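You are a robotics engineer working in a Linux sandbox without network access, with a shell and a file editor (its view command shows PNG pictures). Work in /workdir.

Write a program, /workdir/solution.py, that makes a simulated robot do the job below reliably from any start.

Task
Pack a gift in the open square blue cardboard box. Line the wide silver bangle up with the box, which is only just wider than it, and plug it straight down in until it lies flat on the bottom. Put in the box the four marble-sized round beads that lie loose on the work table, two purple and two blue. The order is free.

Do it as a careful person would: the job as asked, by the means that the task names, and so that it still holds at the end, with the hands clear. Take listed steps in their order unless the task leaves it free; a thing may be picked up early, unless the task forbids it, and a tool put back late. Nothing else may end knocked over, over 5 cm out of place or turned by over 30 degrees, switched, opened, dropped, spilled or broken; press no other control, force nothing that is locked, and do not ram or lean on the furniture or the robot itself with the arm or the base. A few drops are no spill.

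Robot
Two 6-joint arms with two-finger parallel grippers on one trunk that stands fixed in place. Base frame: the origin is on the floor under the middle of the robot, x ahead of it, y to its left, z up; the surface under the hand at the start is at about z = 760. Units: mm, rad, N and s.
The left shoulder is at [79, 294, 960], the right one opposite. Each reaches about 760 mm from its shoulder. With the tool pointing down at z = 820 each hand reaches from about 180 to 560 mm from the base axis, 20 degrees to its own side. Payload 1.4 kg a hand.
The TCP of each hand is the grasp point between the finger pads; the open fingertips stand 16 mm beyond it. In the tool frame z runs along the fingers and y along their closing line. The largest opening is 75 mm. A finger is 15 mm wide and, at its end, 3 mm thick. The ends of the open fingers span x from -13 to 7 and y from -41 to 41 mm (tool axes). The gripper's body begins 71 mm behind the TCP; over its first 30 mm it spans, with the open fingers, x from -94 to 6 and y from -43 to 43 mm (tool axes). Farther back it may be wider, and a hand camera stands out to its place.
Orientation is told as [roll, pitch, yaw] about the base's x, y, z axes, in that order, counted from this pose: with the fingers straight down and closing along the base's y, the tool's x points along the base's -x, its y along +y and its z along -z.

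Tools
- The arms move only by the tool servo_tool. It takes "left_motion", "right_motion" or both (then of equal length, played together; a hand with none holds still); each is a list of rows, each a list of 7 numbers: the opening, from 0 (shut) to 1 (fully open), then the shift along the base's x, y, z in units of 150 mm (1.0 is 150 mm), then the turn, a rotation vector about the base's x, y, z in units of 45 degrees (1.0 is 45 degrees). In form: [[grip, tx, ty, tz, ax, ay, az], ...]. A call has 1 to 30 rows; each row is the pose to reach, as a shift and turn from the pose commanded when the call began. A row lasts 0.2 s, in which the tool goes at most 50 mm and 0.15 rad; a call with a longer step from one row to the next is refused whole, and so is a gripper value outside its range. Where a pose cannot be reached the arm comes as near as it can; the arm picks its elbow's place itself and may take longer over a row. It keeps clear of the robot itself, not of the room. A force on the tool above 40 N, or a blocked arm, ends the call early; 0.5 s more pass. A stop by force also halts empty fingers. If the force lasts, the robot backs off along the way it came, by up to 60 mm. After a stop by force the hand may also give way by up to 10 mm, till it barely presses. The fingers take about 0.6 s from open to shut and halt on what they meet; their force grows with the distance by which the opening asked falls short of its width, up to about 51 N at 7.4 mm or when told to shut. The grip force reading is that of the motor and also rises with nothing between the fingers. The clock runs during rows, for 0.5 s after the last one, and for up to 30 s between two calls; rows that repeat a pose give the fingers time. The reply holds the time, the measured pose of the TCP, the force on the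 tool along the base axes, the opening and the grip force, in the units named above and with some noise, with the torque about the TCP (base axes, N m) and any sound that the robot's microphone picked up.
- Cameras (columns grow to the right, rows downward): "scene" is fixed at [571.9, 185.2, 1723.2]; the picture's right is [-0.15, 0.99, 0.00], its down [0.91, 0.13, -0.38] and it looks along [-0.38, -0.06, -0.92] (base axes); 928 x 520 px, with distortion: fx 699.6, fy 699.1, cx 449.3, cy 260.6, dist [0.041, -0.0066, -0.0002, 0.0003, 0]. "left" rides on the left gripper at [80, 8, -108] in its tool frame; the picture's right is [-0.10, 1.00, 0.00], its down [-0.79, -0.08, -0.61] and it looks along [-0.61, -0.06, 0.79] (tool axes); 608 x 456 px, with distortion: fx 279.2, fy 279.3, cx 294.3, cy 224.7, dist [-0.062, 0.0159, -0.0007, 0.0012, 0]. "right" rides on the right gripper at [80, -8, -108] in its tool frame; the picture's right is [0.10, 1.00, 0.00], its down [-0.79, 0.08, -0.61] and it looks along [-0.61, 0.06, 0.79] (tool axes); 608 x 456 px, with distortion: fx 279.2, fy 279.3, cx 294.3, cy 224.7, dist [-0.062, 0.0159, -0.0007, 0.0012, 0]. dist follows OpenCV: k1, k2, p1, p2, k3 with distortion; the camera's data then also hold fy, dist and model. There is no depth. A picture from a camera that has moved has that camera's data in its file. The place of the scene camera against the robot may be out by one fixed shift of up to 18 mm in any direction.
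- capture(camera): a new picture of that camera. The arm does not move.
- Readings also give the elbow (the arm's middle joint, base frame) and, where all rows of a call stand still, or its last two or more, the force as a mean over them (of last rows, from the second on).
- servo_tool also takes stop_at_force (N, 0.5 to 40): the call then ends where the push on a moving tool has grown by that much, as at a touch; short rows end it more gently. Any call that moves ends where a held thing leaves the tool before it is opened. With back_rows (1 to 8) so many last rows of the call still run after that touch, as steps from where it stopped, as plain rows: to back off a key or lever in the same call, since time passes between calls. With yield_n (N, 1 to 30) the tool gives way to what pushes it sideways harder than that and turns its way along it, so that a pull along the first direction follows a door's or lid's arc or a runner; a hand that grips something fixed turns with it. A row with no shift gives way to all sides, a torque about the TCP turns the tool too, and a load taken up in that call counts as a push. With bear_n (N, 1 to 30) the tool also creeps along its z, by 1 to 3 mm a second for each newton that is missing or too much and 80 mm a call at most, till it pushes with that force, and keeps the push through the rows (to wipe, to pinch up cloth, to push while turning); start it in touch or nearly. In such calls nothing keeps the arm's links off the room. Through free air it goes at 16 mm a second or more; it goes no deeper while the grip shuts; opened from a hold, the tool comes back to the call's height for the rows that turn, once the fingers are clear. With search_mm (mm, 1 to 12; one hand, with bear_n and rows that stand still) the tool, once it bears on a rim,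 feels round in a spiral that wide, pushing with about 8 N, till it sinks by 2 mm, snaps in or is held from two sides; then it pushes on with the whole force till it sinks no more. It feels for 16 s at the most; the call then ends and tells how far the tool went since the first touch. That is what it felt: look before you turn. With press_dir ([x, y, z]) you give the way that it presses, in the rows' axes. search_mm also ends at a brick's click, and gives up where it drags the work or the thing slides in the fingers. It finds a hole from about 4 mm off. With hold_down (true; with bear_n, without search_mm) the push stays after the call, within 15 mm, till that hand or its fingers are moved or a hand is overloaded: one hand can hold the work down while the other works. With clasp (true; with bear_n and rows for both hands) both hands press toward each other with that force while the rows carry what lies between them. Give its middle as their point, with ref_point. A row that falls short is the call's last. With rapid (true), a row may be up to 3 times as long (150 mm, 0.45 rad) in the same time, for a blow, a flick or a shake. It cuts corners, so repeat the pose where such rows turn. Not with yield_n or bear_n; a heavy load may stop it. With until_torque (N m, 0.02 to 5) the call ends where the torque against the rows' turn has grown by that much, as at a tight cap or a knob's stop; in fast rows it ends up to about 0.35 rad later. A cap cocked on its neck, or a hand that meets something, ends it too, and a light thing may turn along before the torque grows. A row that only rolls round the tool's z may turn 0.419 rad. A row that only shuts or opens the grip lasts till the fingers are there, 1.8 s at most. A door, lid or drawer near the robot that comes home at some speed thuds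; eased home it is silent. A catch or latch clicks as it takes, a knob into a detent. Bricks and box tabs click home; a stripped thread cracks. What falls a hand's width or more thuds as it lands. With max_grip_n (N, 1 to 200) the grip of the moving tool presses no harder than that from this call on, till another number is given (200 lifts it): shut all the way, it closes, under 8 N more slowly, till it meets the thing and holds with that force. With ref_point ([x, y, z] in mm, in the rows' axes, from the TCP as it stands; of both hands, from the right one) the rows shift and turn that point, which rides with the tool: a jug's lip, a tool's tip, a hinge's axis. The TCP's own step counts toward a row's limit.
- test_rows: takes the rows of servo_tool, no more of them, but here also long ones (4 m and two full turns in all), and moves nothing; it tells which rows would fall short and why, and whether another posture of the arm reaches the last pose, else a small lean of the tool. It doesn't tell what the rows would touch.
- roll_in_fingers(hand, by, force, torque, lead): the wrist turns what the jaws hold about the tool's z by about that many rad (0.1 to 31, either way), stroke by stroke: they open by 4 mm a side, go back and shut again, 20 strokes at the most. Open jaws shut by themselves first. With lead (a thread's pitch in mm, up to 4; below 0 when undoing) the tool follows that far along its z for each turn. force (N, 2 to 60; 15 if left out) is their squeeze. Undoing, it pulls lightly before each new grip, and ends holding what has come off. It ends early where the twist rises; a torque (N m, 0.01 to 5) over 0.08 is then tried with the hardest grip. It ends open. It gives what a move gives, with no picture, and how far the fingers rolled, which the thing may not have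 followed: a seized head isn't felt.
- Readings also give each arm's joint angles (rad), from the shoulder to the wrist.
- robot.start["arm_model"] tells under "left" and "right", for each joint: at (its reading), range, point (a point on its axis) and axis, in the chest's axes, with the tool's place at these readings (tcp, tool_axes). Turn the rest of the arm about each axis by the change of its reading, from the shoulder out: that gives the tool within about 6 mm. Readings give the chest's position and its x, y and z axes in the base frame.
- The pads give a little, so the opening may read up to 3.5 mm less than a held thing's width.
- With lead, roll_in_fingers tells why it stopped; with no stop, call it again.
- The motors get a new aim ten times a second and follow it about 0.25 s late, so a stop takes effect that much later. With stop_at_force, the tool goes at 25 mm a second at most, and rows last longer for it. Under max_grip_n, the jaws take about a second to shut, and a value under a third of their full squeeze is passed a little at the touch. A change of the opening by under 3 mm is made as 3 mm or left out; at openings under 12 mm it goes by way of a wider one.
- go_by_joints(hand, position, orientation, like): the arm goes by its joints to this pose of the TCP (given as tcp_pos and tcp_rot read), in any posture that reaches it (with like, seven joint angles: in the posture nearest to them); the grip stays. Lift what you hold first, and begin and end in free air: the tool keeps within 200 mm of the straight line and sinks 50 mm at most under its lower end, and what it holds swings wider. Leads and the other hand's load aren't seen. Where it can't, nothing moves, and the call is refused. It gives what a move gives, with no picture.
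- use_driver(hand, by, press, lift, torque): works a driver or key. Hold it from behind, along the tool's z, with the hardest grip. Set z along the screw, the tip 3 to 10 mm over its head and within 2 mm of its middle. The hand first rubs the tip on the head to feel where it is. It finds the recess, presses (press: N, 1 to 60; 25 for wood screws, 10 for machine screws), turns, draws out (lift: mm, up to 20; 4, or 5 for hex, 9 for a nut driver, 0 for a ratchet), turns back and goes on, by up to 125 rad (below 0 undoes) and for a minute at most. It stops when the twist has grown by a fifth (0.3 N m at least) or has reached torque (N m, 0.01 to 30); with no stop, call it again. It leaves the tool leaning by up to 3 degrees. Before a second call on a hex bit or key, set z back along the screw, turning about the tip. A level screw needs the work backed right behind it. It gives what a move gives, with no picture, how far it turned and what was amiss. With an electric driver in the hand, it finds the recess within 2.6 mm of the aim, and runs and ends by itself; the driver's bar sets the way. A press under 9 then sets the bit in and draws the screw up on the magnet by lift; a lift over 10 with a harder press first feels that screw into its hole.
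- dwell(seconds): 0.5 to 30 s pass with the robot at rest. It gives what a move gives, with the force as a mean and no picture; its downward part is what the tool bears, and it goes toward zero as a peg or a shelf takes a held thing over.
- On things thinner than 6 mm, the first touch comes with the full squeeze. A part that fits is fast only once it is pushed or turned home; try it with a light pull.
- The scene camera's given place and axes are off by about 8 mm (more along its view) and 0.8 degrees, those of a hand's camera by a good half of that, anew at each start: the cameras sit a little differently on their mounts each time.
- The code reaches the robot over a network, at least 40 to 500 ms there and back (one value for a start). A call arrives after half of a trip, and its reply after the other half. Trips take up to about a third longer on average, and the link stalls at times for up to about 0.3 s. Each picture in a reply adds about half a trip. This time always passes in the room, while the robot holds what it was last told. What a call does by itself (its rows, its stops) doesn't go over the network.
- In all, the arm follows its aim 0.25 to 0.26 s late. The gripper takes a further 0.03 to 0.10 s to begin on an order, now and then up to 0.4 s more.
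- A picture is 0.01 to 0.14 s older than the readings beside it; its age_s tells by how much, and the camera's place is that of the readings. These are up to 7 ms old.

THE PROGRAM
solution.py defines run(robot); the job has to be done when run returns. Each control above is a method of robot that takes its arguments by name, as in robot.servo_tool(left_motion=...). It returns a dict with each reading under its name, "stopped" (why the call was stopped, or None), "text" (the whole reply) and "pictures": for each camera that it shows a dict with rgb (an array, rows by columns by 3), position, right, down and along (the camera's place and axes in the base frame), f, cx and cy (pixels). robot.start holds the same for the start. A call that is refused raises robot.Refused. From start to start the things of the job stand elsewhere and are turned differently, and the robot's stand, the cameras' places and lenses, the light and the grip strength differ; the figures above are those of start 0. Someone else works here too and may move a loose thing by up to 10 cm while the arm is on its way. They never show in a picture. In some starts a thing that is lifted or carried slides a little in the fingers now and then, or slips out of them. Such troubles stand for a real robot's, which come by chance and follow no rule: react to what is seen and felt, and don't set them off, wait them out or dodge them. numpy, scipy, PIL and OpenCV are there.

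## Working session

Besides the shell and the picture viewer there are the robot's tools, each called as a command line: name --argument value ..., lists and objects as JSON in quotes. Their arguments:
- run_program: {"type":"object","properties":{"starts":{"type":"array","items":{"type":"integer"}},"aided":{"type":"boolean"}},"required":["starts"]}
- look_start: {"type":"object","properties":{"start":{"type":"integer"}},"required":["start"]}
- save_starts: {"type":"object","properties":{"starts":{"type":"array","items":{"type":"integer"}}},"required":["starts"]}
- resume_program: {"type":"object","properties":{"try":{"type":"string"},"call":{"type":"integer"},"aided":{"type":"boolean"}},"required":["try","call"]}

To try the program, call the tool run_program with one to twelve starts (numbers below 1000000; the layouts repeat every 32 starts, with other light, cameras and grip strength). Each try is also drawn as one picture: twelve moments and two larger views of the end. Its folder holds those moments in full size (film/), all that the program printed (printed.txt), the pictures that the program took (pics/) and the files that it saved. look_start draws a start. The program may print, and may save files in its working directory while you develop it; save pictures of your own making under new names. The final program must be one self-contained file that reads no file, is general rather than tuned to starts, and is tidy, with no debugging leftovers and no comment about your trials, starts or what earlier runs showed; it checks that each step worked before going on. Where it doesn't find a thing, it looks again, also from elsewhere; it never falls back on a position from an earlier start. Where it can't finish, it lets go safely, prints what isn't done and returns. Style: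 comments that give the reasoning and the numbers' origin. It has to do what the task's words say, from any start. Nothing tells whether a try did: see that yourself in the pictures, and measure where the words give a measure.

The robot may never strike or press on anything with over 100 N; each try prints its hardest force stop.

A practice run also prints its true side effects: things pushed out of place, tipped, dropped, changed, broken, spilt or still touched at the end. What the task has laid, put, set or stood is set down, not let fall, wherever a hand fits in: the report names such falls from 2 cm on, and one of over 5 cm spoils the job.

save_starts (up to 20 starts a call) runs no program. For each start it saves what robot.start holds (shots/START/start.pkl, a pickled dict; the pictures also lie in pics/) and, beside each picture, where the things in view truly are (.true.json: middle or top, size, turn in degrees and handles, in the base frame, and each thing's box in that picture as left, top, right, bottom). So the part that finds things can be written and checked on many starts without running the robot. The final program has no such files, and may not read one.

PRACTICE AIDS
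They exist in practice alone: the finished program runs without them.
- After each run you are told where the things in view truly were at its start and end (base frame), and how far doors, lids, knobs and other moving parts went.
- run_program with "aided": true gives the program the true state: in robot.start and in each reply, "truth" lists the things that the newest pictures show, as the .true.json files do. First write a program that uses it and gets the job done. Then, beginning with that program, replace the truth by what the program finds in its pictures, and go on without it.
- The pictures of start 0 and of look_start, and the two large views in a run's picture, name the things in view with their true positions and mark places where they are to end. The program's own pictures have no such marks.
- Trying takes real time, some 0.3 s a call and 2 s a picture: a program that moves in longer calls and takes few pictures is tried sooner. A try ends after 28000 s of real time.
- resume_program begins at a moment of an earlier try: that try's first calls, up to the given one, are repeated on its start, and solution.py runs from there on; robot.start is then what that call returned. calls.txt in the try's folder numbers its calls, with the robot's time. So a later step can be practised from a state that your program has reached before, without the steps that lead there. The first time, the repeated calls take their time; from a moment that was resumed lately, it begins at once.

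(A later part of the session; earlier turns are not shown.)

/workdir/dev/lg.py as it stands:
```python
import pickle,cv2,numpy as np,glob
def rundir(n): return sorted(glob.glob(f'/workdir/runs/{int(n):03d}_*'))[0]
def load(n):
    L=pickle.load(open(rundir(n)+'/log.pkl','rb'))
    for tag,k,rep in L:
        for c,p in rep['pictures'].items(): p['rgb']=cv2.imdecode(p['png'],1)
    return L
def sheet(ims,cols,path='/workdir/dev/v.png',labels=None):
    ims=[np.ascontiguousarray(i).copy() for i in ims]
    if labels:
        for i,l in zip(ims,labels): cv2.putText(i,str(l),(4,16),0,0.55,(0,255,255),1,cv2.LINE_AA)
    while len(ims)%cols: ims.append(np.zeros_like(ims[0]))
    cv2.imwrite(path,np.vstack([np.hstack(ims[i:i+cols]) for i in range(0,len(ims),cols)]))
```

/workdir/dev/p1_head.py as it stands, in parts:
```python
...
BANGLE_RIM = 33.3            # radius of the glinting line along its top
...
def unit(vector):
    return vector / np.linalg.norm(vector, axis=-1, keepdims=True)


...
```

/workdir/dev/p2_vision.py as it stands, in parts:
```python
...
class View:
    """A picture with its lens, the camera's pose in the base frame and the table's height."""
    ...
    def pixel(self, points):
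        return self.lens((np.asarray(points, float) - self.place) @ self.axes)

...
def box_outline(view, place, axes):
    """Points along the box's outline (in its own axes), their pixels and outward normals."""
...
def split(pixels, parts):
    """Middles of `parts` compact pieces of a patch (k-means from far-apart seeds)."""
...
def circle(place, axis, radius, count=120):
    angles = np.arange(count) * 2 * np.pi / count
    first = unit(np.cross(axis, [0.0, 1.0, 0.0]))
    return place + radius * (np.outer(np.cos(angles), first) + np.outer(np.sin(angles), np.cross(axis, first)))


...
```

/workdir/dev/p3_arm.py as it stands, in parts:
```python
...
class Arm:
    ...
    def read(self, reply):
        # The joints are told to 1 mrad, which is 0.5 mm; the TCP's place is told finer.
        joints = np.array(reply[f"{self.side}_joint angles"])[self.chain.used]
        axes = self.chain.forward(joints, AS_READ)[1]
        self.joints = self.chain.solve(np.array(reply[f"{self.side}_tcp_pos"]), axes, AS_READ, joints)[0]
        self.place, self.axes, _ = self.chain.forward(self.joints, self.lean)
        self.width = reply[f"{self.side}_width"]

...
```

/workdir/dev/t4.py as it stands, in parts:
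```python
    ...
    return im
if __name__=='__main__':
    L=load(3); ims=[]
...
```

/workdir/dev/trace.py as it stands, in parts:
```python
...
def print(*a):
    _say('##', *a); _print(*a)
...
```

run_program --starts '[0]' --aided true

```text
start 0: the program ran to its end; ended at 80 s after 70 calls; force stops 0; side effects: none; picture: runs/006_start0/film.png
truly, at the start (base frame, mm): silver bangle middle [436.0, 153.0, 769.0], turned 56.0 degrees; gift box middle [299.0, 93.0, 773.0], turned -158.0 degrees; large amethyst bead middle [273.0, -19.0, 768.0], turned 113.0 degrees; large amethyst bead middle [311.0, 436.0, 768.0], turned -63.0 degrees; large lapis bead middle [455.0, -203.0, 768.0], turned 22.0 degrees; large lapis bead middle [425.0, -38.0, 768.0], turned -152.0 degrees; chain-nose pliers middle [580.0, 147.0, 764.0], turned -90.0 degrees; chain-nose pliers handle middle [616.0, 155.0, 764.0], turned to -0.0 degrees (shut 17.0, open 0.0); peacock pendant middle [588.0, 47.0, 766.0], turned -90.0 degrees; round pendant blank middle [566.0, -32.0, 761.0], turned -90.0 degrees; flat-nose pliers middle [607.0, 373.0, 764.0], turned -18.0 degrees; stone bead link middle [609.0, 63.0, 764.0], turned 90.0 degrees; wire-wrapped silk bead middle [633.0, 84.0, 765.0], turned -128.0 degrees; stone bead link middle [609.0, 32.0, 764.0], turned -90.0 degrees; stone bead link middle [653.0, 100.0, 764.0], turned 45.0 degrees; flat-nose pliers handle middle [610.0, 408.0, 764.0], turned to -0.0 degrees (shut 17.0, open 0.0)
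truly, at the end (base frame, mm): silver bangle middle [298.0, 93.0, 786.0], turned 64.0 degrees; gift box middle [298.0, 93.0, 773.0], turned -158.0 degrees; large amethyst bead middle [273.0, -19.0, 768.0], turned 113.0 degrees; large amethyst bead middle [311.0, 436.0, 768.0], turned -63.0 degrees; large lapis bead middle [455.0, -203.0, 768.0], turned 22.0 degrees; large lapis bead middle [425.0, -38.0, 768.0], turned -152.0 degrees; leather polishing block middle [570.0, -480.0, 772.0], turned -20.0 degrees; howlite bead middle [560.0, -305.0, 764.0], turned 4.0 degrees; measuring jug middle [620.0, -680.0, 832.0], turned 155.0 degrees
truly, parts that move: chain-nose pliers handle turns from 17 (shut) to 0 (open) degrees: -0 at the start, -0 to -0 on the way, -0 at the end; flat-nose pliers handle turns from 17 (shut) to 0 (open) degrees: -0 at the start, -0 to -0 on the way, -0 at the end
```

```bash
cd /workdir; cat $(ls -d runs/* | tail -1)/trace.txt | cut -c1-260
```

```text
     find_box Box [299.4  86.6 758. ] yaw 22.2 lean [ 0.1 -0.2] 0.67 (0.1s)
     find_bangle Ring [433.3 145.8 767.3] lean [-0.2 -0.1] 0.74 (0.4s)
[1] t=6 r to [ 240. -515.  950.] rpy [  0.   0. -50.] d [ -27.  -462.6  -26.8] err [-1.4  1.9 -2.9] [0.5 0.3 0.1] F [-2.4, 3.6, -1.4] w 75.0  
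[2] t=9 l to [299.4  86.6 848. ] rpy [  0.  -20.  -41.7] d [ -34.4 -124.2 -129.4] err [-0.8  0.2 -1.1] [0.1 0.2 0.1] F [-0.9, 1.9, 1.6] w 75.0  
[3] capture left
     find_box Box [293.   94.9 758.4] yaw 23.8 lean [2.1 0.3] 0.67 (0.1s)
[4] t=10 l to [296.2  95.3 833.3] rpy [ -0.  -20.  -40.9] d [ -2.4   8.5 -13.6] err [0.2 0.6 0.9] [-0.2 -0.2 -0.1] F [-1.2, 0.7, 2.8] w 75.0  
[5] capture left
     find_box Box [297.5  96.1 758.7] yaw 24.3 lean [-0.2 -0.5] 0.68 (0.1s)
[6] t=13 l to [444.1 178.2 835.7] rpy [  0.  -20.  -22.4] d [147.7  82.3   1.5] err [-1.4 -0.4 -0.5] [ 0.2  0.3 -0.1] F [-3.9, 0.7, -0.5] w 75.0  
[7] capture left
     find_bangle Ring [435.9 154.  775.6] lean [-0.1 -0.3] 0.67 (0.6s)
[8] t=15 l opening 34 -> 33.6 force 0.0 moved [ 0.3  0.4 -0.1] F [-5.0, 1.1, -0.1]  
[9] t=17 l to [446.7 186.3 803. ] rpy [  0.  -20.  -22.4] d [  3.7   8.1 -32.1] err [ 2.2 -0.8  0.4] [ 0.3 -0.2 -0.2] F [1.0, -1.3, 2.2] w 33.6  
[10] t=18 l to [446.7 186.3 803. ] rpy [  0.  -20.  -22.4] d [-2.2  0.8 -0.4] err [-0.8 -1.  -1.8] [-0.3  0.1  0.4] F [4.6, -1.7, -1.9] w 33.6  
[11] t=19 l to [446.7 186.3 803. ] rpy [  0.  -20.  -22.4] d [0.8 1.  1.8] err [-1.2  2.2  1. ] [ 0.3  0.1 -0.1] F [1.0, -0.3, -2.2] w 33.6  
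[12] t=20 l to [446.7 186.3 803. ] rpy [  0.  -20.  -22.4] d [ 1.2 -2.2 -1. ] err [ 2.5 -2.1  0.9] [-0.5 -0.7  0.1] F [-0.4, 1.2, 0.7] w 33.6  
[13] capture left
     fit_rim Ring [435.2 152.2 775.3] lean [ 0.2 -0.1] 0.76 (0.0s)
   off [-3.3  0.3 -1.2]
[14] t=21 l to [445.9 184.5 802.7] rpy [  0.  -20.  -22.4] d [-3.3  0.3 -1.2] err [-3.1  2.3 -0.7] [ 0.3  0.9 -0.2] F [-3.1, 0.9, 1.9] w 33.6  
[15] t=22 l to [445.9 184.5 802.7] rpy [  0.  -20.  -22.4] d [ 3.1 -2.3  0.7] err [-0.5 -1.  -0.2] [ 0.1 -0.1  0.1] F [2.1, -0.4, -0.7] w 33.6  
[16] t=24 l to [445.9 184.5 802.7] rpy [  0.  -20.  -22.4] d [0.5 1.  0.2] err [-0.2 -0.  -0.5] [-0.1  0.  -0.2] F [-2.1, -0.4, 0.2] w 33.6  
[17] capture left
     fit_rim Ring [435.9 154.1 775.2] lean [-0.  -0.2] 0.73 (0.0s)
   off [1.  2.  0.5]
[18] t=25 l to [446.7 186.5 778.7] rpy [  0.  -20.  -22.4] d [  1.    2.  -23.5] err [ 2.9 -0.4  1.5] [-0.  -0.4 -0.1] F [-0.5, -0.3, 2.0] w 33.6  
[19] t=26 l to [446.7 186.5 778.7] rpy [  0.  -20.  -22.4] d [-2.9  0.4 -1.5] err [-0.8 -1.6 -1.3] [-0.1 -0.1  0.1] F [3.5, -1.2, -1.0] w 33.6  
[20] t=27 l to [446.7 186.5 778.7] rpy [  0.  -20.  -22.4] d [0.8 1.6 1.3] err [-2.7  1.3 -0.7] [0.2 0.7 0.1] F [-1.2, -0.9, -1.8] w 33.6  
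[21] t=28 l to [446.7 186.5 778.7] rpy [  0.  -20.  -22.4] d [ 2.7 -1.3  0.7] err [ 3.8 -1.9  1.8] [-0.2 -0.9 -0.4] F [3.5, -1.1, -1.5] w 33.6  
[22] capture left
     fit_rim Ring [435.7 152.6 775.3] lean [-0.2 -0.5] 0.57 (0.0s)
   off [-4.1  0.3 -1.8]
[23] t=30 l to [446.4 184.9 778.7] rpy [  0.  -20.  -22.4] d [-4.1  0.3 -1.8] err [-1.1  1.2  0.4] [0.3 0.3 0.6] F [1.2, -0.2, 2.7] w 33.6  
[24] t=31 l to [446.4 184.9 778.7] rpy [  0.  -20.  -22.4] d [ 1.1 -1.2 -0.4] err [-0.2  0.6 -2.4] [-0.1  0.  -0.3] F [1.1, -1.1, 1.1] w 33.6  
[25] t=32 l to [446.4 184.9 778.7] rpy [  0.  -20.  -22.4] d [ 0.2 -0.6  2.4] err [-1.1  1.4  0.1] [0.1 0.6 0.2] F [-1.2, -0.2, -3.0] w 33.6  
[26] t=33 l to [446.4 184.9 778.7] rpy [  0.  -20.  -22.4] d [ 1.1 -1.4 -0.1] err [ 1.8 -0.4  0.8] [-0.  -0.6  0.1] F [6.1, -1.2, -1.0] w 33.6  
[27] capture left
     fit_rim Ring [435.5 152.3 775.1] lean [-0.2 -0.6] 0.57 (0.0s)
   off [-1.9  0.1 -1. ]
[28] t=35 l opening 0 -> 4.2 force 51.2 moved [ 0.2 -0.2 -0.1] F [3.6, -0.9, -0.8]  
[29] capture left
     fit_rim Ring [439.3 152.8 775.6] lean [ 0.2 -0.1] 0.46 (0.0s)
   held [ -2.  -32.6   4.6] [-20.4   0.3 -53.5]
[30] t=36 l to [448.4 184.3 794.4] rpy [  0.  -20.  -22.4] d [ 0.  0. 15.] err [-5.4  2.6 -3.2] [ 0.4  0.7 -0.3] F [-0.4, -1.0, -3.2] w 4.2  
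[31] t=38 l to [448.4 184.3 794.4] rpy [  0.  -20.  -22.4] d [ 5.4 -2.6  3.2] err [ 1.5 -1.6  1.4] [-0.2  0.2  0.1] F [-6.1, 2.5, -0.1] w 4.2  
[32] t=39 l to [448.4 184.3 794.4] rpy [  0.  -20.  -22.4] d [-1.5  1.6 -1.4] err [2.3 1.1 0.6] [ 0.1 -0.3 -0.2] F [3.5, -1.5, -1.6] w 4.2  
[33] t=40 l to [448.4 184.3 794.4] rpy [  0.  -20.  -22.4] d [-2.3 -1.1 -0.6] err [-1.5 -1.5 -1.3] [-0.2  0.1  0.2] F [-0.6, -0.1, -2.3] w 4.2  
[34] capture left
     fit_rim Ring [438.4 150.7 788.9] lean [0.5 0.1] 0.60 (0.0s)
   held [ -2.6 -32.9   5.6] [-20.    0.1 -53.7]
[35] t=42 l to [446.9 182.8 818.1] rpy [  0.  -20.  -22.4] d [ 0.  0. 25.] err [-1.6  1.3 -1.6] [ 0.3  0.6 -0.1] F [-2.5, 0.6, -4.8] w 4.2  
[36] t=43 l to [446.9 182.8 818.1] rpy [  0.  -20.  -22.4] d [ 1.6 -1.3  1.6] err [ 1.9 -1.5  1.2] [-0.4 -0.6  0.2] F [4.4, -0.4, -2.9] w 4.2  
[37] t=44 l to [446.9 182.8 818.1] rpy [  0.  -20.  -22.4] d [-1.9  1.5 -1.2] err [-0.5  1.6  0.3] [ 0.3 -0.  -0.2] F [-2.0, 0.0, -0.4] w 4.2  
[38] capture left
     fit_rim Ring [438.  151.7 813.4] lean [-0.3 -0.6] 0.53 (0.0s)
   held [ -2.9 -33.4   6.3] [-19.5  -0.4 -53.9]
[39] t=47 l to [304.5 128.5 825.4] rpy [ -0.4 -19.9 -20.5] d [-141.9  -55.9    7. ] err [1.9 0.  1.5] [-0.1 -0.1  0.4] F [4.3, -1.1, -2.6] w 4.2  
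[40] t=48 l to [304.5 128.5 825.4] rpy [ -0.4 -19.9 -20.5] d [-1.9 -0.  -1.5] err [-0.2 -0.2 -0.2] [ 0.1 -0.3 -0.3] F [3.7, -1.2, -0.9] w 4.2  
[41] capture left
     fit_rim Ring [297.7  95.6 820.1] lean [0.5 0.7] 0.37 (0.0s)
   held [ -3.4 -32.8   6.8] [-19.9   0.7 -53.7]
     fit_box Box [299.2  93.4 758.2] yaw 24.0 lean [-0.3  0.1] 0.52 (0.1s)
   off [ 1.  -2.1 -0. ]
[42] t=50 l to [305.3 126.2 825.2] rpy [ -0.4 -19.9 -20.5] d [ 1.  -2.1 -0. ] err [-1.7  0.3 -1.1] [0.1 0.2 0.1] F [-1.6, 2.2, 0.7] w 4.2  
[43] t=51 l to [305.3 126.2 825.2] rpy [ -0.4 -19.9 -20.5] d [ 1.7 -0.3  1.1] err [ 1.8 -0.4  1. ] [-0.1 -0.1 -0.1] F [-1.9, 0.5, -0.9] w 4.2  
[44] t=52 l to [305.3 126.2 825.2] rpy [ -0.4 -19.9 -20.5] d [-1.8  0.4 -1. ] err [ 0.  -0.4  0.8] [-0.2 -0.3  0.1] F [4.4, -3.0, -2.3] w 4.2  
[45] capture left
     fit_rim Ring [298.8  92.8 821. ] lean [0.5 0.8] 0.35 (0.0s)
   held [ -3.3 -33.1   6.8] [-19.9   0.5 -53.7]
     fit_box Box [298.9  93.2 758.3] yaw 24.2 lean [0.  0.1] 0.55 (0.1s)
   off [ 0.3  0.4 -0.7]
[46] t=53 l to [305.6 126.2 813.3] rpy [ -0.4 -19.9 -20.5] d [  0.3   0.4 -12.7] err [-0.6  1.2 -1. ] [ 0.4  0.4 -0.2] F [0.6, -1.0, 1.9] w 4.2  
[47] t=54 l to [305.6 126.2 813.3] rpy [ -0.4 -19.9 -20.5] d [ 0.6 -1.2  1. ] err [-1.  -0.7 -0.8] [-0.1  0.3  0.1] F [2.2, -1.6, -2.5] w 4.2  
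[48] t=56 l to [305.6 126.2 813.3] rpy [ -0.4 -19.9 -20.5] d [1.  0.7 0.8] err [1.4 1.  0.4] [ 0.2 -0.3 -0.2] F [1.9, -1.8, -2.7] w 4.2  
[49] t=57 l to [305.6 126.2 813.3] rpy [ -0.4 -19.9 -20.5] d [-1.4 -1.  -0.4] err [-2.8  0.1  0. ] [-0.1  0.2  0.2] F [2.2, -1.1, -2.0] w 4.2  
[50] capture left
     fit_rim Ring [297.3  92.9 807.7] lean [0.2 0.4] 0.45 (0.0s)
   held [ -4.2 -33.2   7.8] [-19.3  -0.2 -54. ]
     fit_box Box [298.2  93.4 758.2] yaw 24.1 lean [ 0.2 -0. ] 0.36 (0.0s)
   off [1.2 0.5 0.5]
[51] t=58 l to [304.  126.8 813.8] rpy [ -0.4 -19.9 -20.5] d [1.2 0.5 0.5] err [ 0.   0.1 -0. ] [-0.1  0.1  0. ] F [-2.2, 2.4, 0.0] w 4.2  
[52] capture left
     fit_rim Ring [298.5  92.9 807.8] lean [0.4 0.8] 0.42 (0.0s)
   held [ -4.2 -33.7   8.2] [-19.5   0.4 -53.9]
     fit_box Box [299.1  94.3 757.6] yaw 24.2 lean [0.  0.1] 0.37 (0.0s)
   off [ 0.7  1.4 -0.2]
[53] t=60 l to [304.7 128.3 813.6] rpy [ -0.4 -19.9 -20.5] d [ 0.7  1.4 -0.2] err [ 1.1 -1.6  0.8] [-0.  -0.2 -0.5] F [1.9, -1.3, -0.6] w 4.2  
[54] t=61 l to [304.7 128.3 813.6] rpy [ -0.4 -19.9 -20.5] d [-1.1  1.6 -0.8] err [ 1.4 -0.7  0.6] [-0.5 -0.1  0.3] F [3.4, -2.7, -1.8] w 4.2  
[55] t=62 l to [304.7 128.3 813.6] rpy [ -0.4 -19.9 -20.5] d [-1.4  0.7 -0.6] err [-2.1  3.1 -1. ] [ 0.7  0.2 -0.2] F [2.1, -0.8, -1.3] w 4.2  
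[56] t=63 l to [304.7 128.3 813.6] rpy [ -0.4 -19.9 -20.5] d [ 2.1 -3.1  1. ] err [ 1.2 -1.3 -1.2] [-0.2 -0.2  0.5] F [-1.6, 1.9, -0.1] w 4.2  
[57] t=65 l to [304.7 128.3 781.6] rpy [ -0.4 -19.9 -20.5] d [ -1.2   1.3 -30.8] err [ 1.2 -1.2 14.4] [-0.4 -0.4  0. ] F [0.8, -0.8, -1.7] w 4.0 stopped in row 8 (left hand): the force on the tool changed by as much as was asked; the commanded pose now lies on
[58] capture left
     fit_rim Ring [298.6  93.8 791.5] lean [1.8 2.4] 0.38 (0.1s)
   held [ -2.9 -33.6   6.2] [-20.7   2.2 -53.4]
     fit_box Box [298.   94.1 758.1] yaw 24.3 lean [ 0.2 -0.1] 0.36 (0.0s)
[59] capture scene
[60] t=67 l opening 8 -> 8.0 force 0.1 moved [-0.8  0.3  0.5] F [-1.1, 0.1, -0.7]  
[61] capture left
[62] t=70 l to [305.1 127.4 836.5] rpy [ -0.8 -20.1 -20.7] d [ 0.  0. 40.] err [ 0.1 -0.1  0.2] [0. 0. 0.] F [-0.2, 0.1, -2.8] w 8.0  
[63] capture left
[64] t=71 l opening 75 -> 75.0 force 0.1 moved [ 1.1 -0.5  2.1] F [1.5, -1.2, -1.6]  
[65] t=72 l to [299.1  94.3 827.6] rpy [ -0.  -20.  -20.7] d [ -7.2 -32.5 -11.2] err [-1.5  0.7 -3.3] [-0.1  0.3 -0.2] F [-0.8, 3.2, 1.6] w 75.0  
[66] capture left
     find_box Box [298.4  92.4 756.3] yaw 24.7 lean [-0.9 -1.5] 0.44 (0.1s)
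     fit_rim Ring [297.2  94.4 772.9] lean [ 1.6 -0.2] 0.44 (0.2s)
[67] t=75 l to [299.1  94.3 827.6] rpy [  0.    0.  -20.7] d [ 1.5 -0.7  3.3] err [-0.4  0.6  0.6] [0.3 0.1 0.1] F [-6.2, 2.9, 0.4] w 75.0  
[68] capture left
     find_box Box [295.7  97.4 760.6] yaw 24.8 lean [-0.1 -0.9] 0.77 (0.1s)
     fit_rim Ring [297.   96.4 772.3] lean [ 1.2 -0.6] 0.47 (0.1s)
[69] t=80 l to [240. 515. 950.] rpy [ 0.  0. 50.] d [-58.7 420.1 121.8] err [ 0.1 -2.6  0. ] [ 0.1  0.2 -0.2] F [-2.8, -3.7, -1.5] w 75.0  
[70] capture scene
     find_box Box [297.5  85.9 753. ] yaw 22.8 lean [ 0.1 -0.2] 0.64 (0.1s)
     fit_rim Ring [293.5  84.9 773.3] lean [-0.4 -0.1] 1.00 (0.0s)
```

```bash
cd /workdir/dev; cat > show.py <<'E'
"""show.py run n1 n2 ... [-r raw] [-z zoom x0 y0 x1 y1]: pictures with overlays"""
import sys,pickle,glob
from lg import sheet,rundir
exec(open('/workdir/dev/p1_head.py').read()+open('/workdir/dev/p2_vision.py').read())
def views(run):
    d=rundir(run); T=pickle.load(open(d+'/trace.pkl','rb')); out={}
    for v in T['views']:
        if v['n']==0: continue
        v['file']=glob.glob(d+f"/pics/{v['n']:03d}_*.png")[0]; out[v['n']]=v
    return out,T['log']
def picture(v): return dict(v['pic'],rgb=cv2.imread(v['file'])[...,::-1].copy())
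def make(v,cover=True):
    w=View(picture(v),v['place'],v['axes'],v['table'])
    if cover: w.covered=cv2.imdecode(v['covered'],0)
    return w
def draw(w,found,crop=None,z=1.,cover=False,gamma=.7):
    x0,y0,x1,y1=crop or (0,0,*w.size)
    im=(255*(w.image[...,::-1]/255)**gamma).astype(np.uint8)
    if cover: im[cv2.morphologyEx(w.covered,cv2.MORPH_GRADIENT,np.ones((2,2)))>0]=(255,255,0)
    im=cv2.resize(np.ascontiguousarray(im[y0:y1,x0:x1]),None,fx=z,fy=z,interpolation=cv2.INTER_CUBIC)
    def dots(uv,c):
        for q in (uv-[x0,y0]+.5)*z-.5:
            if np.abs(q).max()<5000: cv2.circle(im,tuple(np.round(q*16).astype(int)),12,c,-1,cv2.LINE_AA,4)
    for k,x in found:
        if k=='Box': dots(box_outline(w,x[0],x[1])[1][::3],(0,0,255))
        if k=='Ring': dots(w.pixel(circle(x[0],x[1],BANGLE_RIM,60)),(0,255,0))
        if k=='Bead': dots(w.pixel(circle(x[1],unit(x[1]-w.place),8,16)),(0,255,255))
    return im
if __name__=='__main__':
    a=sys.argv[1:]; raw='-r' in a; cov='-c' in a; a=[x for x in a if x not in('-r','-c')]; crop=None; z=1.; cols=None
    if '-n' in a: i=a.index('-n'); cols=int(a[i+1]); a=a[:i]+a[i+2:]
    if '-z' in a: i=a.index('-z'); z=float(a[i+1]); crop=tuple(map(int,a[i+2:i+6])); a=a[:i]
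    V,_=views(a[0]); ns=list(map(int,a[1:]))
    ims=[draw(make(V[n]),[] if raw else V[n]['found'],crop,z,cov) for n in ns]
    H,W=max(i.shape[0] for i in ims),max(i.shape[1] for i in ims)
    ims=[cv2.copyMakeBorder(i,0,H-i.shape[0],0,W-i.shape[1],0) for i in ims]
    sheet(ims,cols or min(len(ims),max(1,1700//W)),labels=ns)
E
python3 show.py 6 27 38 45 52 58 61 63 66 68 -r -z 1.35 110 30 500 330
```

```text
Traceback (most recent call last):
  File "/workdir/dev/show.py", line 33, in <module>
    V,_=views(a[0]); ns=list(map(int,a[1:]))
        ~~~~~^^^^^^
  File "/workdir/dev/show.py", line 9, in views
    v['file']=glob.glob(d+f"/pics/{v['n']:03d}_*.png")[0]; out[v['n']]=v
              ~~~~~~~~~~~~~~~~~~~~~~~~~~~~~~~~~~~~~~~~^^^
IndexError: list index out of range
```

View /workdir/dev/v.png

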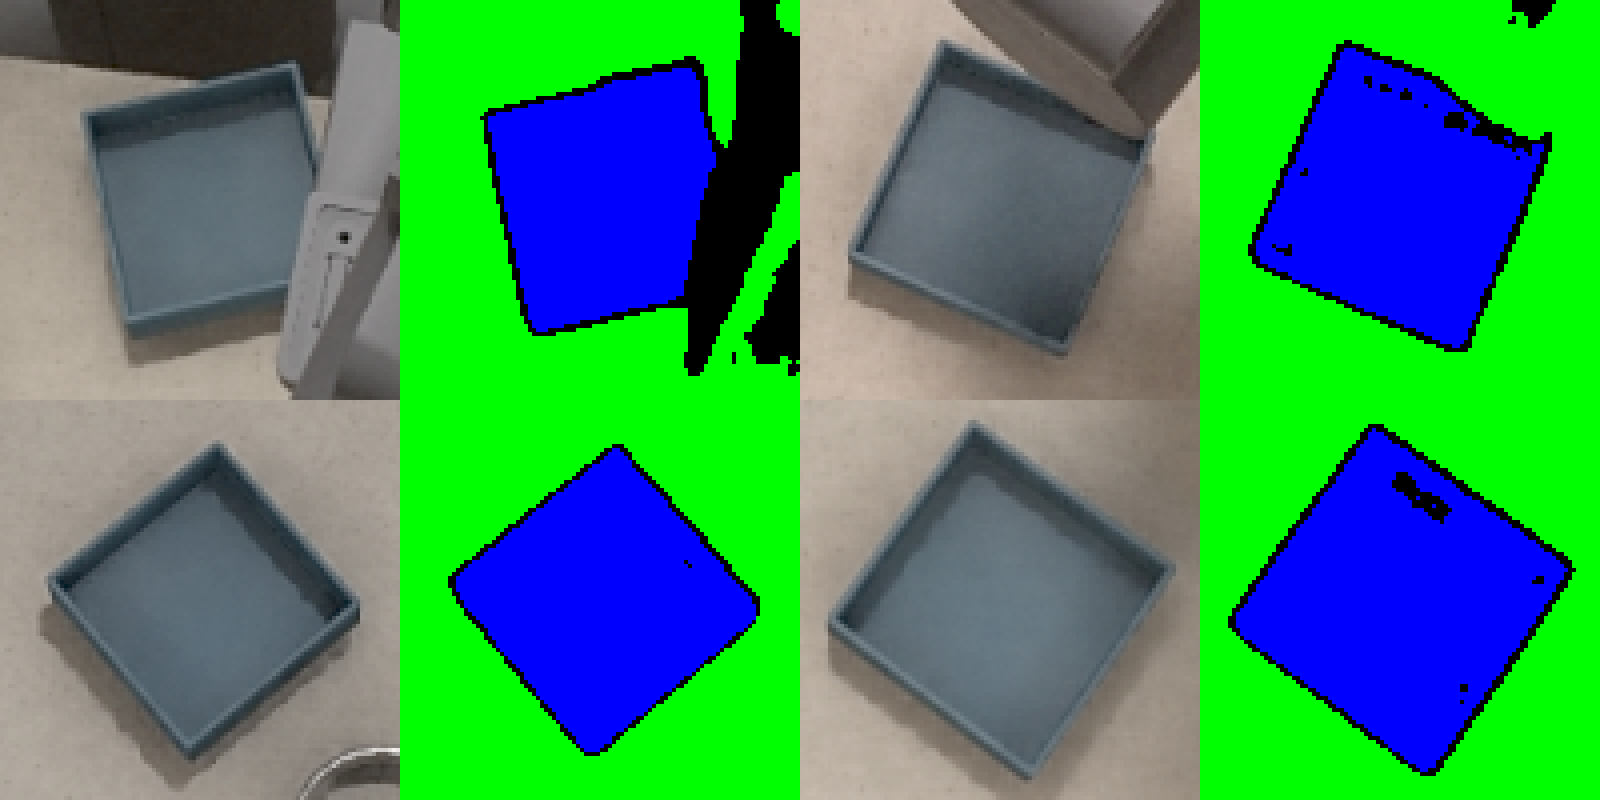

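```bash
cd /workdir/runs/006_start0; ls pics | grep png | tr '\n' ' '; head -8 calls.txt | cut -c1-200; grep -n capture trace.txt | tr '\n' ' '
```

```text
000_left.png 000_right.png 000_scene.png 004_left.png 006_left.png 009_left.png 016_left.png 020_left.png 026_left.png 032_left.png 034_left.png 040_left.png 045_left.png 049_left.png 053_left.png 059_left.png 061_left.png 069_left.png 070_scene.png 072_left.png 074_left.png 078_left.png 080_left.png 083_scene.png 1 6.1 s servo_tool
2 8.8 s servo_tool
3 9.0 s capture
4 10.3 s servo_tool
5 10.5 s capture
6 12.9 s servo_tool
7 13.1 s capture
8 15.0 s servo_tool
5:[3] capture left 8:[5] capture left 11:[7] capture left 18:[13] capture left 24:[17] capture left 31:[22] capture left 38:[27] capture left 42:[29] capture left 49:[34] capture left 55:[38] capture left 60:[41] capture left 68:[45] capture left 77:[50] capture left 83:[52] capture left 93:[58] capture left 97:[59] capture scene 99:[61] capture left 101:[63] capture left 104:[66] capture left 108:[68] capture left 112:[70] capture scene 
```

```bash
cd /workdir/dev; python3 - <<'E'
s=open('show.py').read()
s=s.replace("""    for v in T['views']:""","""    F=dict(zip([e[1] for e in T['log'] if e[0]=='capture'],sorted(glob.glob(d+'/pics/*.png'))[3:]))
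    for v in T['views']:""").replace("""glob.glob(d+f"/pics/{v['n']:03d}_*.png")[0]""","F[v['n']]")
open('show.py','w').write(s)
E
python3 show.py 6 27 38 45 52 58 61 63 66 68 -r -z 1.35 110 30 500 330
```

```text
(no output)
```

View /workdir/dev/v.png

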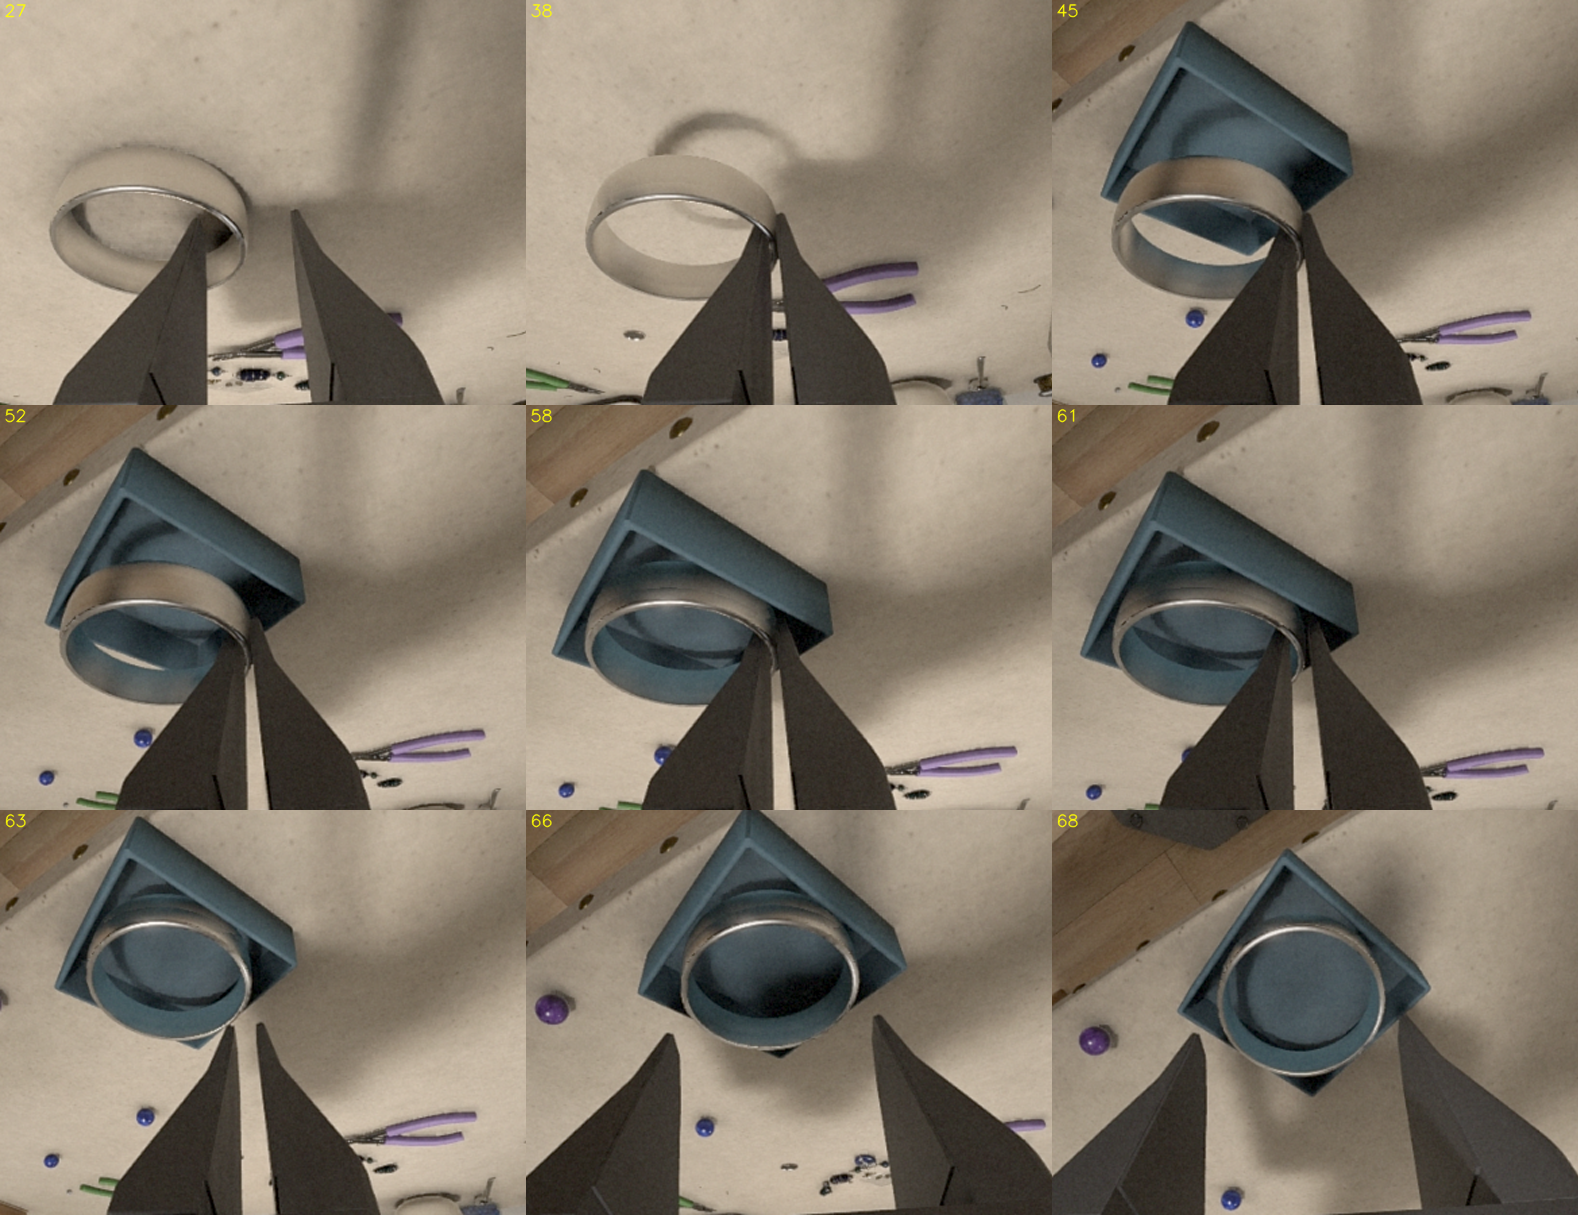

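```bash
cd /workdir/dev; cat > tr.py <<'E'
import sys,pickle
from lg import rundir
T=pickle.load(open(rundir(sys.argv[1])+'/trace.pkl','rb')); lo,hi=(int(sys.argv[3]),int(sys.argv[4])) if len(sys.argv)>3 else (0,9999)
for e in T['log'][1:]:
    if e[0]=='capture' and lo<=e[1]<=hi:
        print(e[1],[(t['name'][-10:],t['centre'],t.get('tilt'),t.get('yaw'),t.get('foot_top_z'))for t in e[3].get('truth',[]) if any(w in t['name'] for w in sys.argv[2].split(','))])
E
python3 tr.py 6 bangle,gift 25 80; python3 - <<'E'
import pickle
T=pickle.load(open('/workdir/runs/006_start0/trace.pkl','rb'))
for e in T['log'][1:]:
    if e[1] in (57,): print(e[2]); print(e[3]['text'][:900])
E
python3 show.py 6 68 63 -r -z 4.5 190 40 400 260
```

```text
27 [('ver bangle', [436.0, 153.0, 769.0], 0, 56.0, [760.0, 778.0]), ('gift box', [299.0, 93.0, 773.0], 0, -158.0, [760.0, 786.0])]
29 [('ver bangle', [440.0, 153.0, 769.0], 0, 62.0, [760.0, 779.0]), ('gift box', [299.0, 93.0, 773.0], 0, -158.0, [760.0, 786.0])]
34 [('ver bangle', [439.0, 152.0, 783.0], 1, 62.0, [773.0, 793.0]), ('gift box', [299.0, 93.0, 773.0], 0, -158.0, [760.0, 786.0])]
38 [('ver bangle', [437.0, 152.0, 808.0], 1, 62.0, [799.0, 818.0]), ('gift box', [299.0, 93.0, 773.0], 0, -158.0, [760.0, 786.0])]
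41 [('ver bangle', [297.0, 95.0, 814.0], 1, 63.0, [805.0, 824.0]), ('gift box', [299.0, 93.0, 773.0], 0, -158.0, [760.0, 786.0])]
45 [('ver bangle', [298.0, 92.0, 815.0], 1, 64.0, [806.0, 825.0]), ('gift box', [299.0, 93.0, 773.0], 0, -158.0, [760.0, 786.0])]
50 [('ver bangle', [296.0, 93.0, 803.0], 1, 64.0, [793.0, 813.0]), ('gift box', [299.0, 93.0, 773.0], 0, -158.0, [760.0, 786.0])]
52 [('ver bangle', [296.0, 93.0, 804.0], 1, 64.0, [794.0, 814.0]), ('gift box', [299.0, 93.0, 773.0], 0, -158.0, [760.0, 786.0])]
58 [('ver bangle', [299.0, 93.0, 786.0], 2, 64.0, [776.0, 796.0]), ('gift box', [299.0, 93.0, 773.0], 0, -158.0, [760.0, 786.0])]
59 [('ver bangle', [299.0, 93.0, 786.0], 2, 64.0, [776.0, 796.0]), ('gift box', [299.0, 93.0, 773.0], 0, -158.0, [760.0, 786.0])]
61 [('ver bangle', [298.0, 93.0, 786.0], 2, 64.0, [775.0, 796.0]), ('gift box', [298.0, 93.0, 773.0], 0, -158.0, [760.0, 786.0])]
63 [('ver bangle', [298.0, 93.0, 786.0], 2, 64.0, [775.0, 796.0]), ('gift box', [298.0, 93.0, 773.0], 0, -158.0, [760.0, 786.0])]
66 [('ver bangle', [298.0, 93.0, 786.0], 2, 64.0, [775.0, 796.0]), ('gift box', [298.0, 93.0, 773.0], 0, -158.0, [760.0, 786.0])]
68 [('ver bangle', [298.0, 93.0, 786.0], 2, 64.0, [775.0, 796.0]), ('gift box', [298.0, 93.0, 773.0], 0, -158.0, [760.0, 786.0])]
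70 [('ver bangle', [298.0, 93.0, 786.0], 2, 64.0, [775.0, 796.0]), ('gift box', [298.0, 93.0, 773.0], 0, -158.0, [760.0, 786.0])]
{'left_motion': [[0.0, -0.028601317927013953, 0.02285209286779131, -0.031778023037612305, 0.012898954161746082, 0.014817738637552284, -0.006067883527725238], [0.0, -0.027776998855404522, 0.027326861351290102, -0.04881677065516214, 0.016217833933144535, 0.013842786203809763, -0.015643121218079575], [0.0, -0.02732414859260757, 0.031060904692075914, -0.07436220853046052, 0.01679227832861858, 0.014421502567372175, -0.015230636340653234], [0.0, -0.02713781733459503, 0.03457766762420116, -0.09986460271435589, 0.01740861943229533, 0.01501369628485651, -0.015008288182448065], [0.0, -0.02696990151468602, 0.03807254602855304, -0.12536482054989542, 0.018025143010976595, 0.015605688119338785, -0.014801038827840536], [0.0, -0.02772505511950044, 0.0402545799124772, -0.15086292936443593, 0.01864835964530239, 0.016190045516346927, -0.015624776823080626], [0.0, -0.029091261094609612, 0.041562686382215094, -0.1763590010085712, 0.01927670857518305, 0.016768617395201437, -0.01713506531346917], [0.0, -0.030455716105954402, 0.04286948858052843, -0.201853112412385, 0.01990597171431018, 0.017346254431089208, -0.01864538698392717], [0.0, -0.0314376752929824, 0.04378980394370027, -0.21881062597275408, 0.02036556248526119, 0.017745758367334177, -0.01963313874290418], [0.0, -0.031836773023855285, 0.04418726394260811, -0.22733306098172004, 0.0205562942676808, 0.01793046757794588, -0.020146458194363285]], 'stop_at_force': 8}
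t: 65.4
left_tcp_pos: [305.9, 127.1, 796.0]
left_tcp_rot: [-0.029, -0.33, -0.351]
left_force: [0.8, -0.8, -1.7]
left_ft_torque: [0.03, 0.03, -0.02]
left_width: 4.0
left_grasp_force: 51.3
left_joint angles: [0.607, 0.251, 0.0, 2.346, 0.22, 1.625, 0.243]
left_elbow: [130.0, 250.9, 1216.2]
right_tcp_pos: [238.9, -512.9, 947.1]
right_tcp_rot: [0.002, 0.01, -0.871]
right_force: [0.8, 0.3, -0.3]
right_ft_torque: [-0.01, 0.04, 0.0]
right_width: 75.0
right_grasp_force: 0.0
right_joint angles: [-0.873, 0.206, 0.0, 1.73, 1.216, 1.569, -0.002]
right_elbow: [107.9, -357.0, 1217.9]
left joints allow a turn about the tool's z of: [2.443, -1.92]
chest position: [0.2, -0.1, 960.1]
chest axes: [[1.0, 0.0, 0.0], [0.0, 1.0, 0.0], [0.0, 0.0, 1.0]]
stopped in row 8 (left hand): the force on the tool changed by as much as was asked; the commanded pose now lies on the row's line, as far along as the tool got
```

View /workdir/dev/v.png

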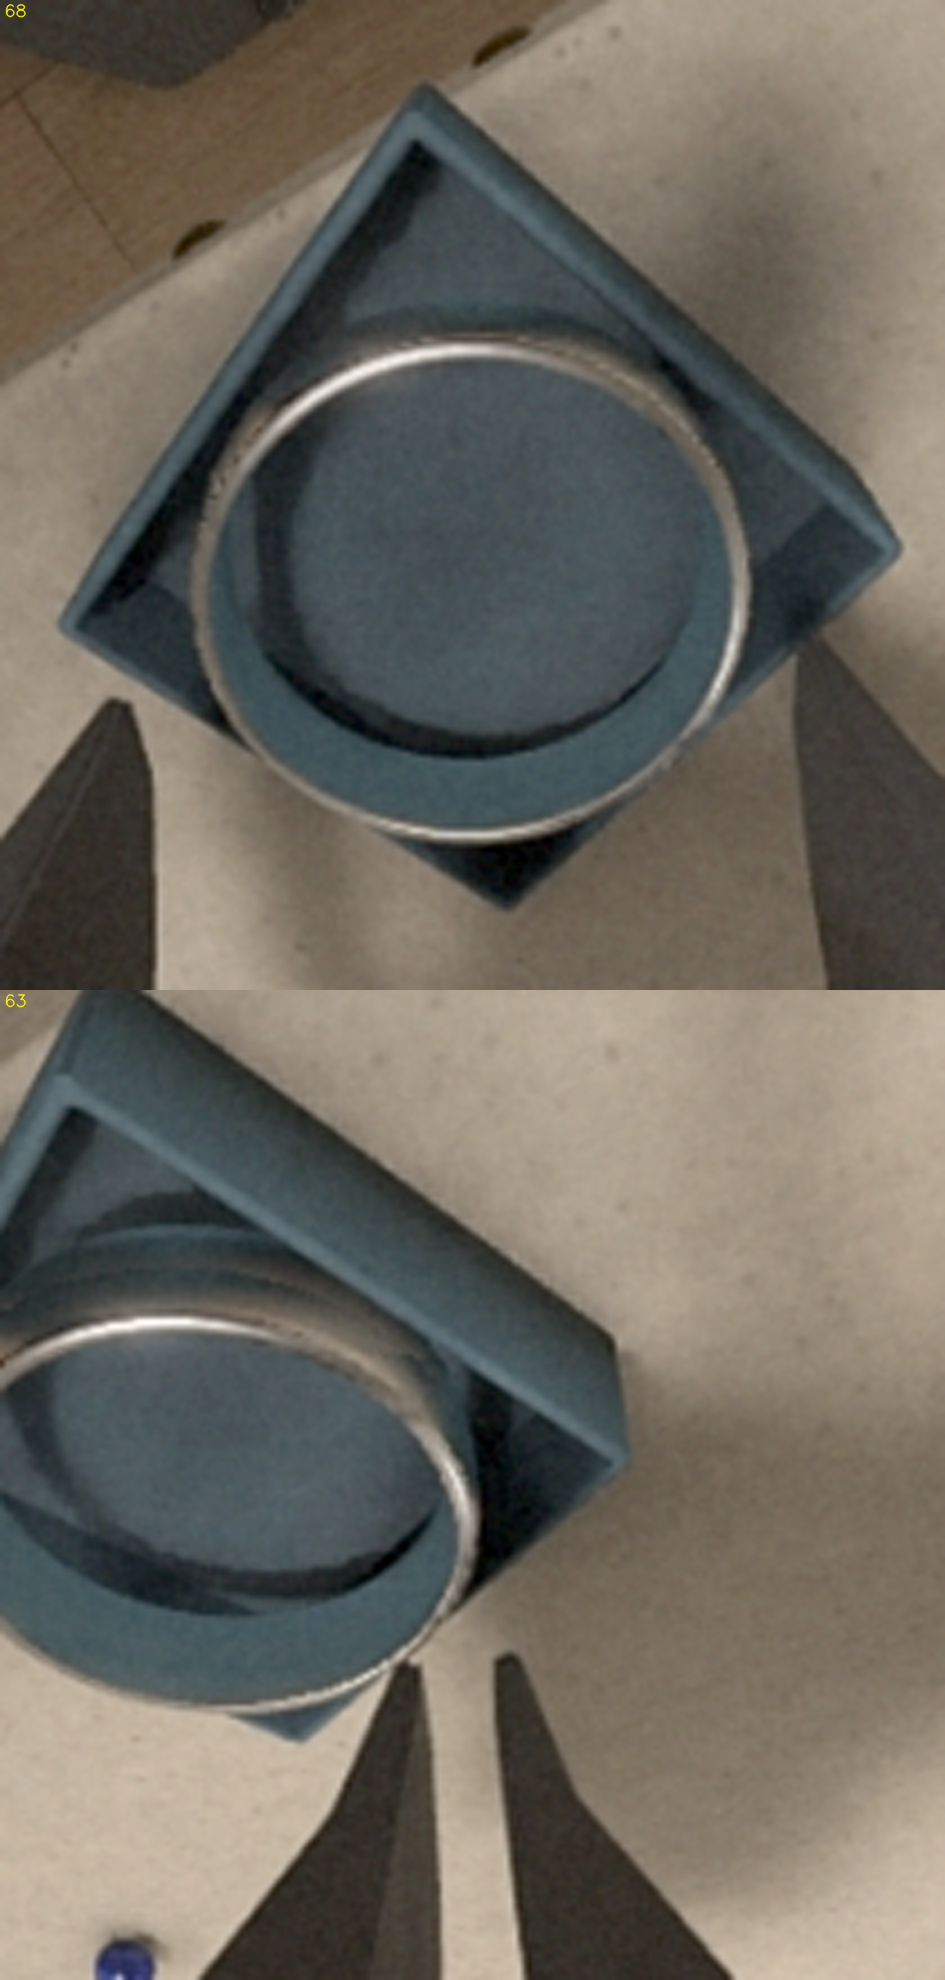

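```bash
cd /workdir; cat > solution.py <<'E'
import numpy as np
def run(robot):
    print([k for k in robot.start if not k.startswith(('left','right'))])
    def tr():
        r=robot.capture(camera='left')
        return [(t['centre'],t['tilt'],t['foot_top_z']) for t in r['truth'] if 'bangle' in t['name'] or 'gift' in t['name']]
    for i in range(11):
        r=robot.servo_tool(left_motion=[[0,0,0,-2/150,0,0,0],[0,0,0,-4/150,0,0,0]])
        print(r['left_tcp_pos'],r['left_tcp_rot'],r['left_force'],r['left_width'],(r['stopped'] or '')[:40],r.get('sound',''),tr())
        if r['stopped'] or r['left_force'][2]>30: break
E
```

```text
(no output)
```

resume_program --try "006_start0" --call 57 --aided true

```text
start 0: the program ran to its end; ended at 80 s after 22 calls; force stops 0; side effects: bangle is still touched; picture: runs/007_start0/film.png
truly, at the start (base frame, mm): silver bangle middle [436.0, 153.0, 769.0], turned 56.0 degrees; gift box middle [299.0, 93.0, 773.0], turned -158.0 degrees; large amethyst bead middle [273.0, -19.0, 768.0], turned 113.0 degrees; large amethyst bead middle [311.0, 436.0, 768.0], turned -63.0 degrees; large lapis bead middle [455.0, -203.0, 768.0], turned 22.0 degrees; large lapis bead middle [425.0, -38.0, 768.0], turned -152.0 degrees; chain-nose pliers middle [580.0, 147.0, 764.0], turned -90.0 degrees; chain-nose pliers handle middle [616.0, 155.0, 764.0], turned to -0.0 degrees (shut 17.0, open 0.0); peacock pendant middle [588.0, 47.0, 766.0], turned -90.0 degrees; round pendant blank middle [566.0, -32.0, 761.0], turned -90.0 degrees; flat-nose pliers middle [607.0, 373.0, 764.0], turned -18.0 degrees; stone bead link middle [609.0, 63.0, 764.0], turned 90.0 degrees; wire-wrapped silk bead middle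 [633.0, 84.0, 765.0], turned -128.0 degrees; stone bead link middle [609.0, 32.0, 764.0], turned -90.0 degrees; stone bead link middle [653.0, 100.0, 764.0], turned 45.0 degrees; flat-nose pliers handle middle [610.0, 408.0, 764.0], turned to -0.0 degrees (shut 17.0, open 0.0)
truly, at the end (base frame, mm): silver bangle middle [301.0, 92.0, 774.0], turned 63.0 degrees; gift box middle [300.0, 92.0, 773.0], turned -159.0 degrees; large amethyst bead middle [273.0, -19.0, 768.0], turned 113.0 degrees; large amethyst bead middle [311.0, 436.0, 768.0], turned -63.0 degrees; large lapis bead middle [455.0, -203.0, 768.0], turned 22.0 degrees; large lapis bead middle [425.0, -38.0, 768.0], turned -152.0 degrees; chain-nose pliers middle [580.0, 147.0, 764.0], turned -90.0 degrees; round pendant blank middle [566.0, -32.0, 761.0], turned -90.0 degrees; chain-nose pliers handle middle [616.0, 155.0, 764.0], turned to -0.0 degrees (shut 17.0, open 0.0); wire-wrapped silk bead middle [633.0, 84.0, 765.0], turned -128.0 degrees; stone bead link middle [653.0, 100.0, 764.0], turned 45.0 degrees; leather polishing block middle [570.0, -480.0, 772.0], turned -20.0 degrees; wire-wrapped silk bead middle [694.0, 110.0, 765.0], turned -79.0 degrees; flat-nose pliers handle middle [610.0, 408.0, 764.0], turned to -0.0 degrees (shut 17.0, open 0.0); howlite bead middle [560.0, -305.0, 764.0], turned 4.0 degrees; round-nose pliers handle middle [589.0, -215.0, 764.0], turned to -0.0 degrees (shut 17.0, open 0.0)
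truly, parts that move: chain-nose pliers handle turns from 17 (shut) to 0 (open) degrees: -0 at the start, -0 to -0 on the way, -0 at the end; flat-nose pliers handle turns from 17 (shut) to 0 (open) degrees: -0 at the start, -0 to -0 on the way, -0 at the end; round-nose pliers handle turns from 17 (shut) to 0 (open) degrees: -0 at the start, -0 to -0 on the way, -0 at the end
['stopped', 'text', 't', 'chest position', 'chest axes', 'stopped in row 8 (left hand)', 'truth', 'pictures', 'arm_model']
[305.6, 127.2, 795.7] [-0.028, -0.326, -0.356] [-1.3, 1.2, 2.5] 4.0   [([298.0, 93.0, 786.0], 2, [776.0, 796.0]), ([298.0, 94.0, 773.0], 0, [760.0, 786.0])]
[305.7, 127.5, 794.3] [-0.028, -0.323, -0.356] [-2.4, 2.0, 4.8] 4.0   [([298.0, 93.0, 785.0], 2, [774.0, 795.0]), ([298.0, 94.0, 773.0], 0, [760.0, 786.0])]
[305.8, 127.2, 790.9] [-0.028, -0.321, -0.356] [-0.4, 0.5, 4.5] 4.0   [([298.0, 93.0, 781.0], 2, [771.0, 791.0]), ([298.0, 93.0, 773.0], 0, [760.0, 786.0])]
[306.0, 127.6, 786.5] [-0.028, -0.319, -0.358] [-1.4, 0.4, 6.4] 4.0   [([298.0, 93.0, 777.0], 2, [767.0, 787.0]), ([298.0, 93.0, 773.0], 0, [760.0, 786.0])]
[306.2, 127.2, 783.8] [-0.028, -0.319, -0.358] [-1.5, 1.5, 6.9] 4.0   [([299.0, 93.0, 774.0], 2, [764.0, 784.0]), ([298.0, 93.0, 773.0], 0, [760.0, 786.0])]
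[306.3, 127.3, 783.6] [-0.028, -0.321, -0.358] [-2.9, 1.8, 11.3] 4.0   [([299.0, 93.0, 774.0], 2, [764.0, 784.0]), ([298.0, 93.0, 773.0], 0, [760.0, 786.0])]
[306.1, 126.9, 783.4] [-0.028, -0.321, -0.359] [-3.7, 2.9, 15.7] 4.0   [([299.0, 93.0, 774.0], 2, [764.0, 784.0]), ([298.0, 93.0, 773.0], 0, [760.0, 786.0])]
[306.3, 126.7, 783.0] [-0.028, -0.321, -0.359] [-5.5, 2.6, 19.5] 4.0   [([299.0, 93.0, 774.0], 2, [764.0, 784.0]), ([299.0, 93.0, 773.0], 0, [760.0, 786.0])]
[306.8, 126.5, 782.8] [-0.028, -0.325, -0.361] [-6.9, 5.5, 25.1] 4.0   [([299.0, 92.0, 774.0], 2, [764.0, 784.0]), ([299.0, 93.0, 773.0], 0, [760.0, 786.0])]
[307.5, 126.7, 782.1] [-0.028, -0.324, -0.363] [-10.2, 4.6, 28.8] 4.0   [([300.0, 92.0, 774.0], 2, [764.0, 784.0]), ([300.0, 92.0, 773.0], 0, [760.0, 786.0])]
[306.7, 126.8, 779.7] [-0.026, -0.321, -0.367] [-7.8, 5.0, 30.6] 4.0   [([301.0, 92.0, 774.0], 2, [764.0, 784.0]), ([300.0, 92.0, 773.0], 0, [760.0, 786.0])]
```

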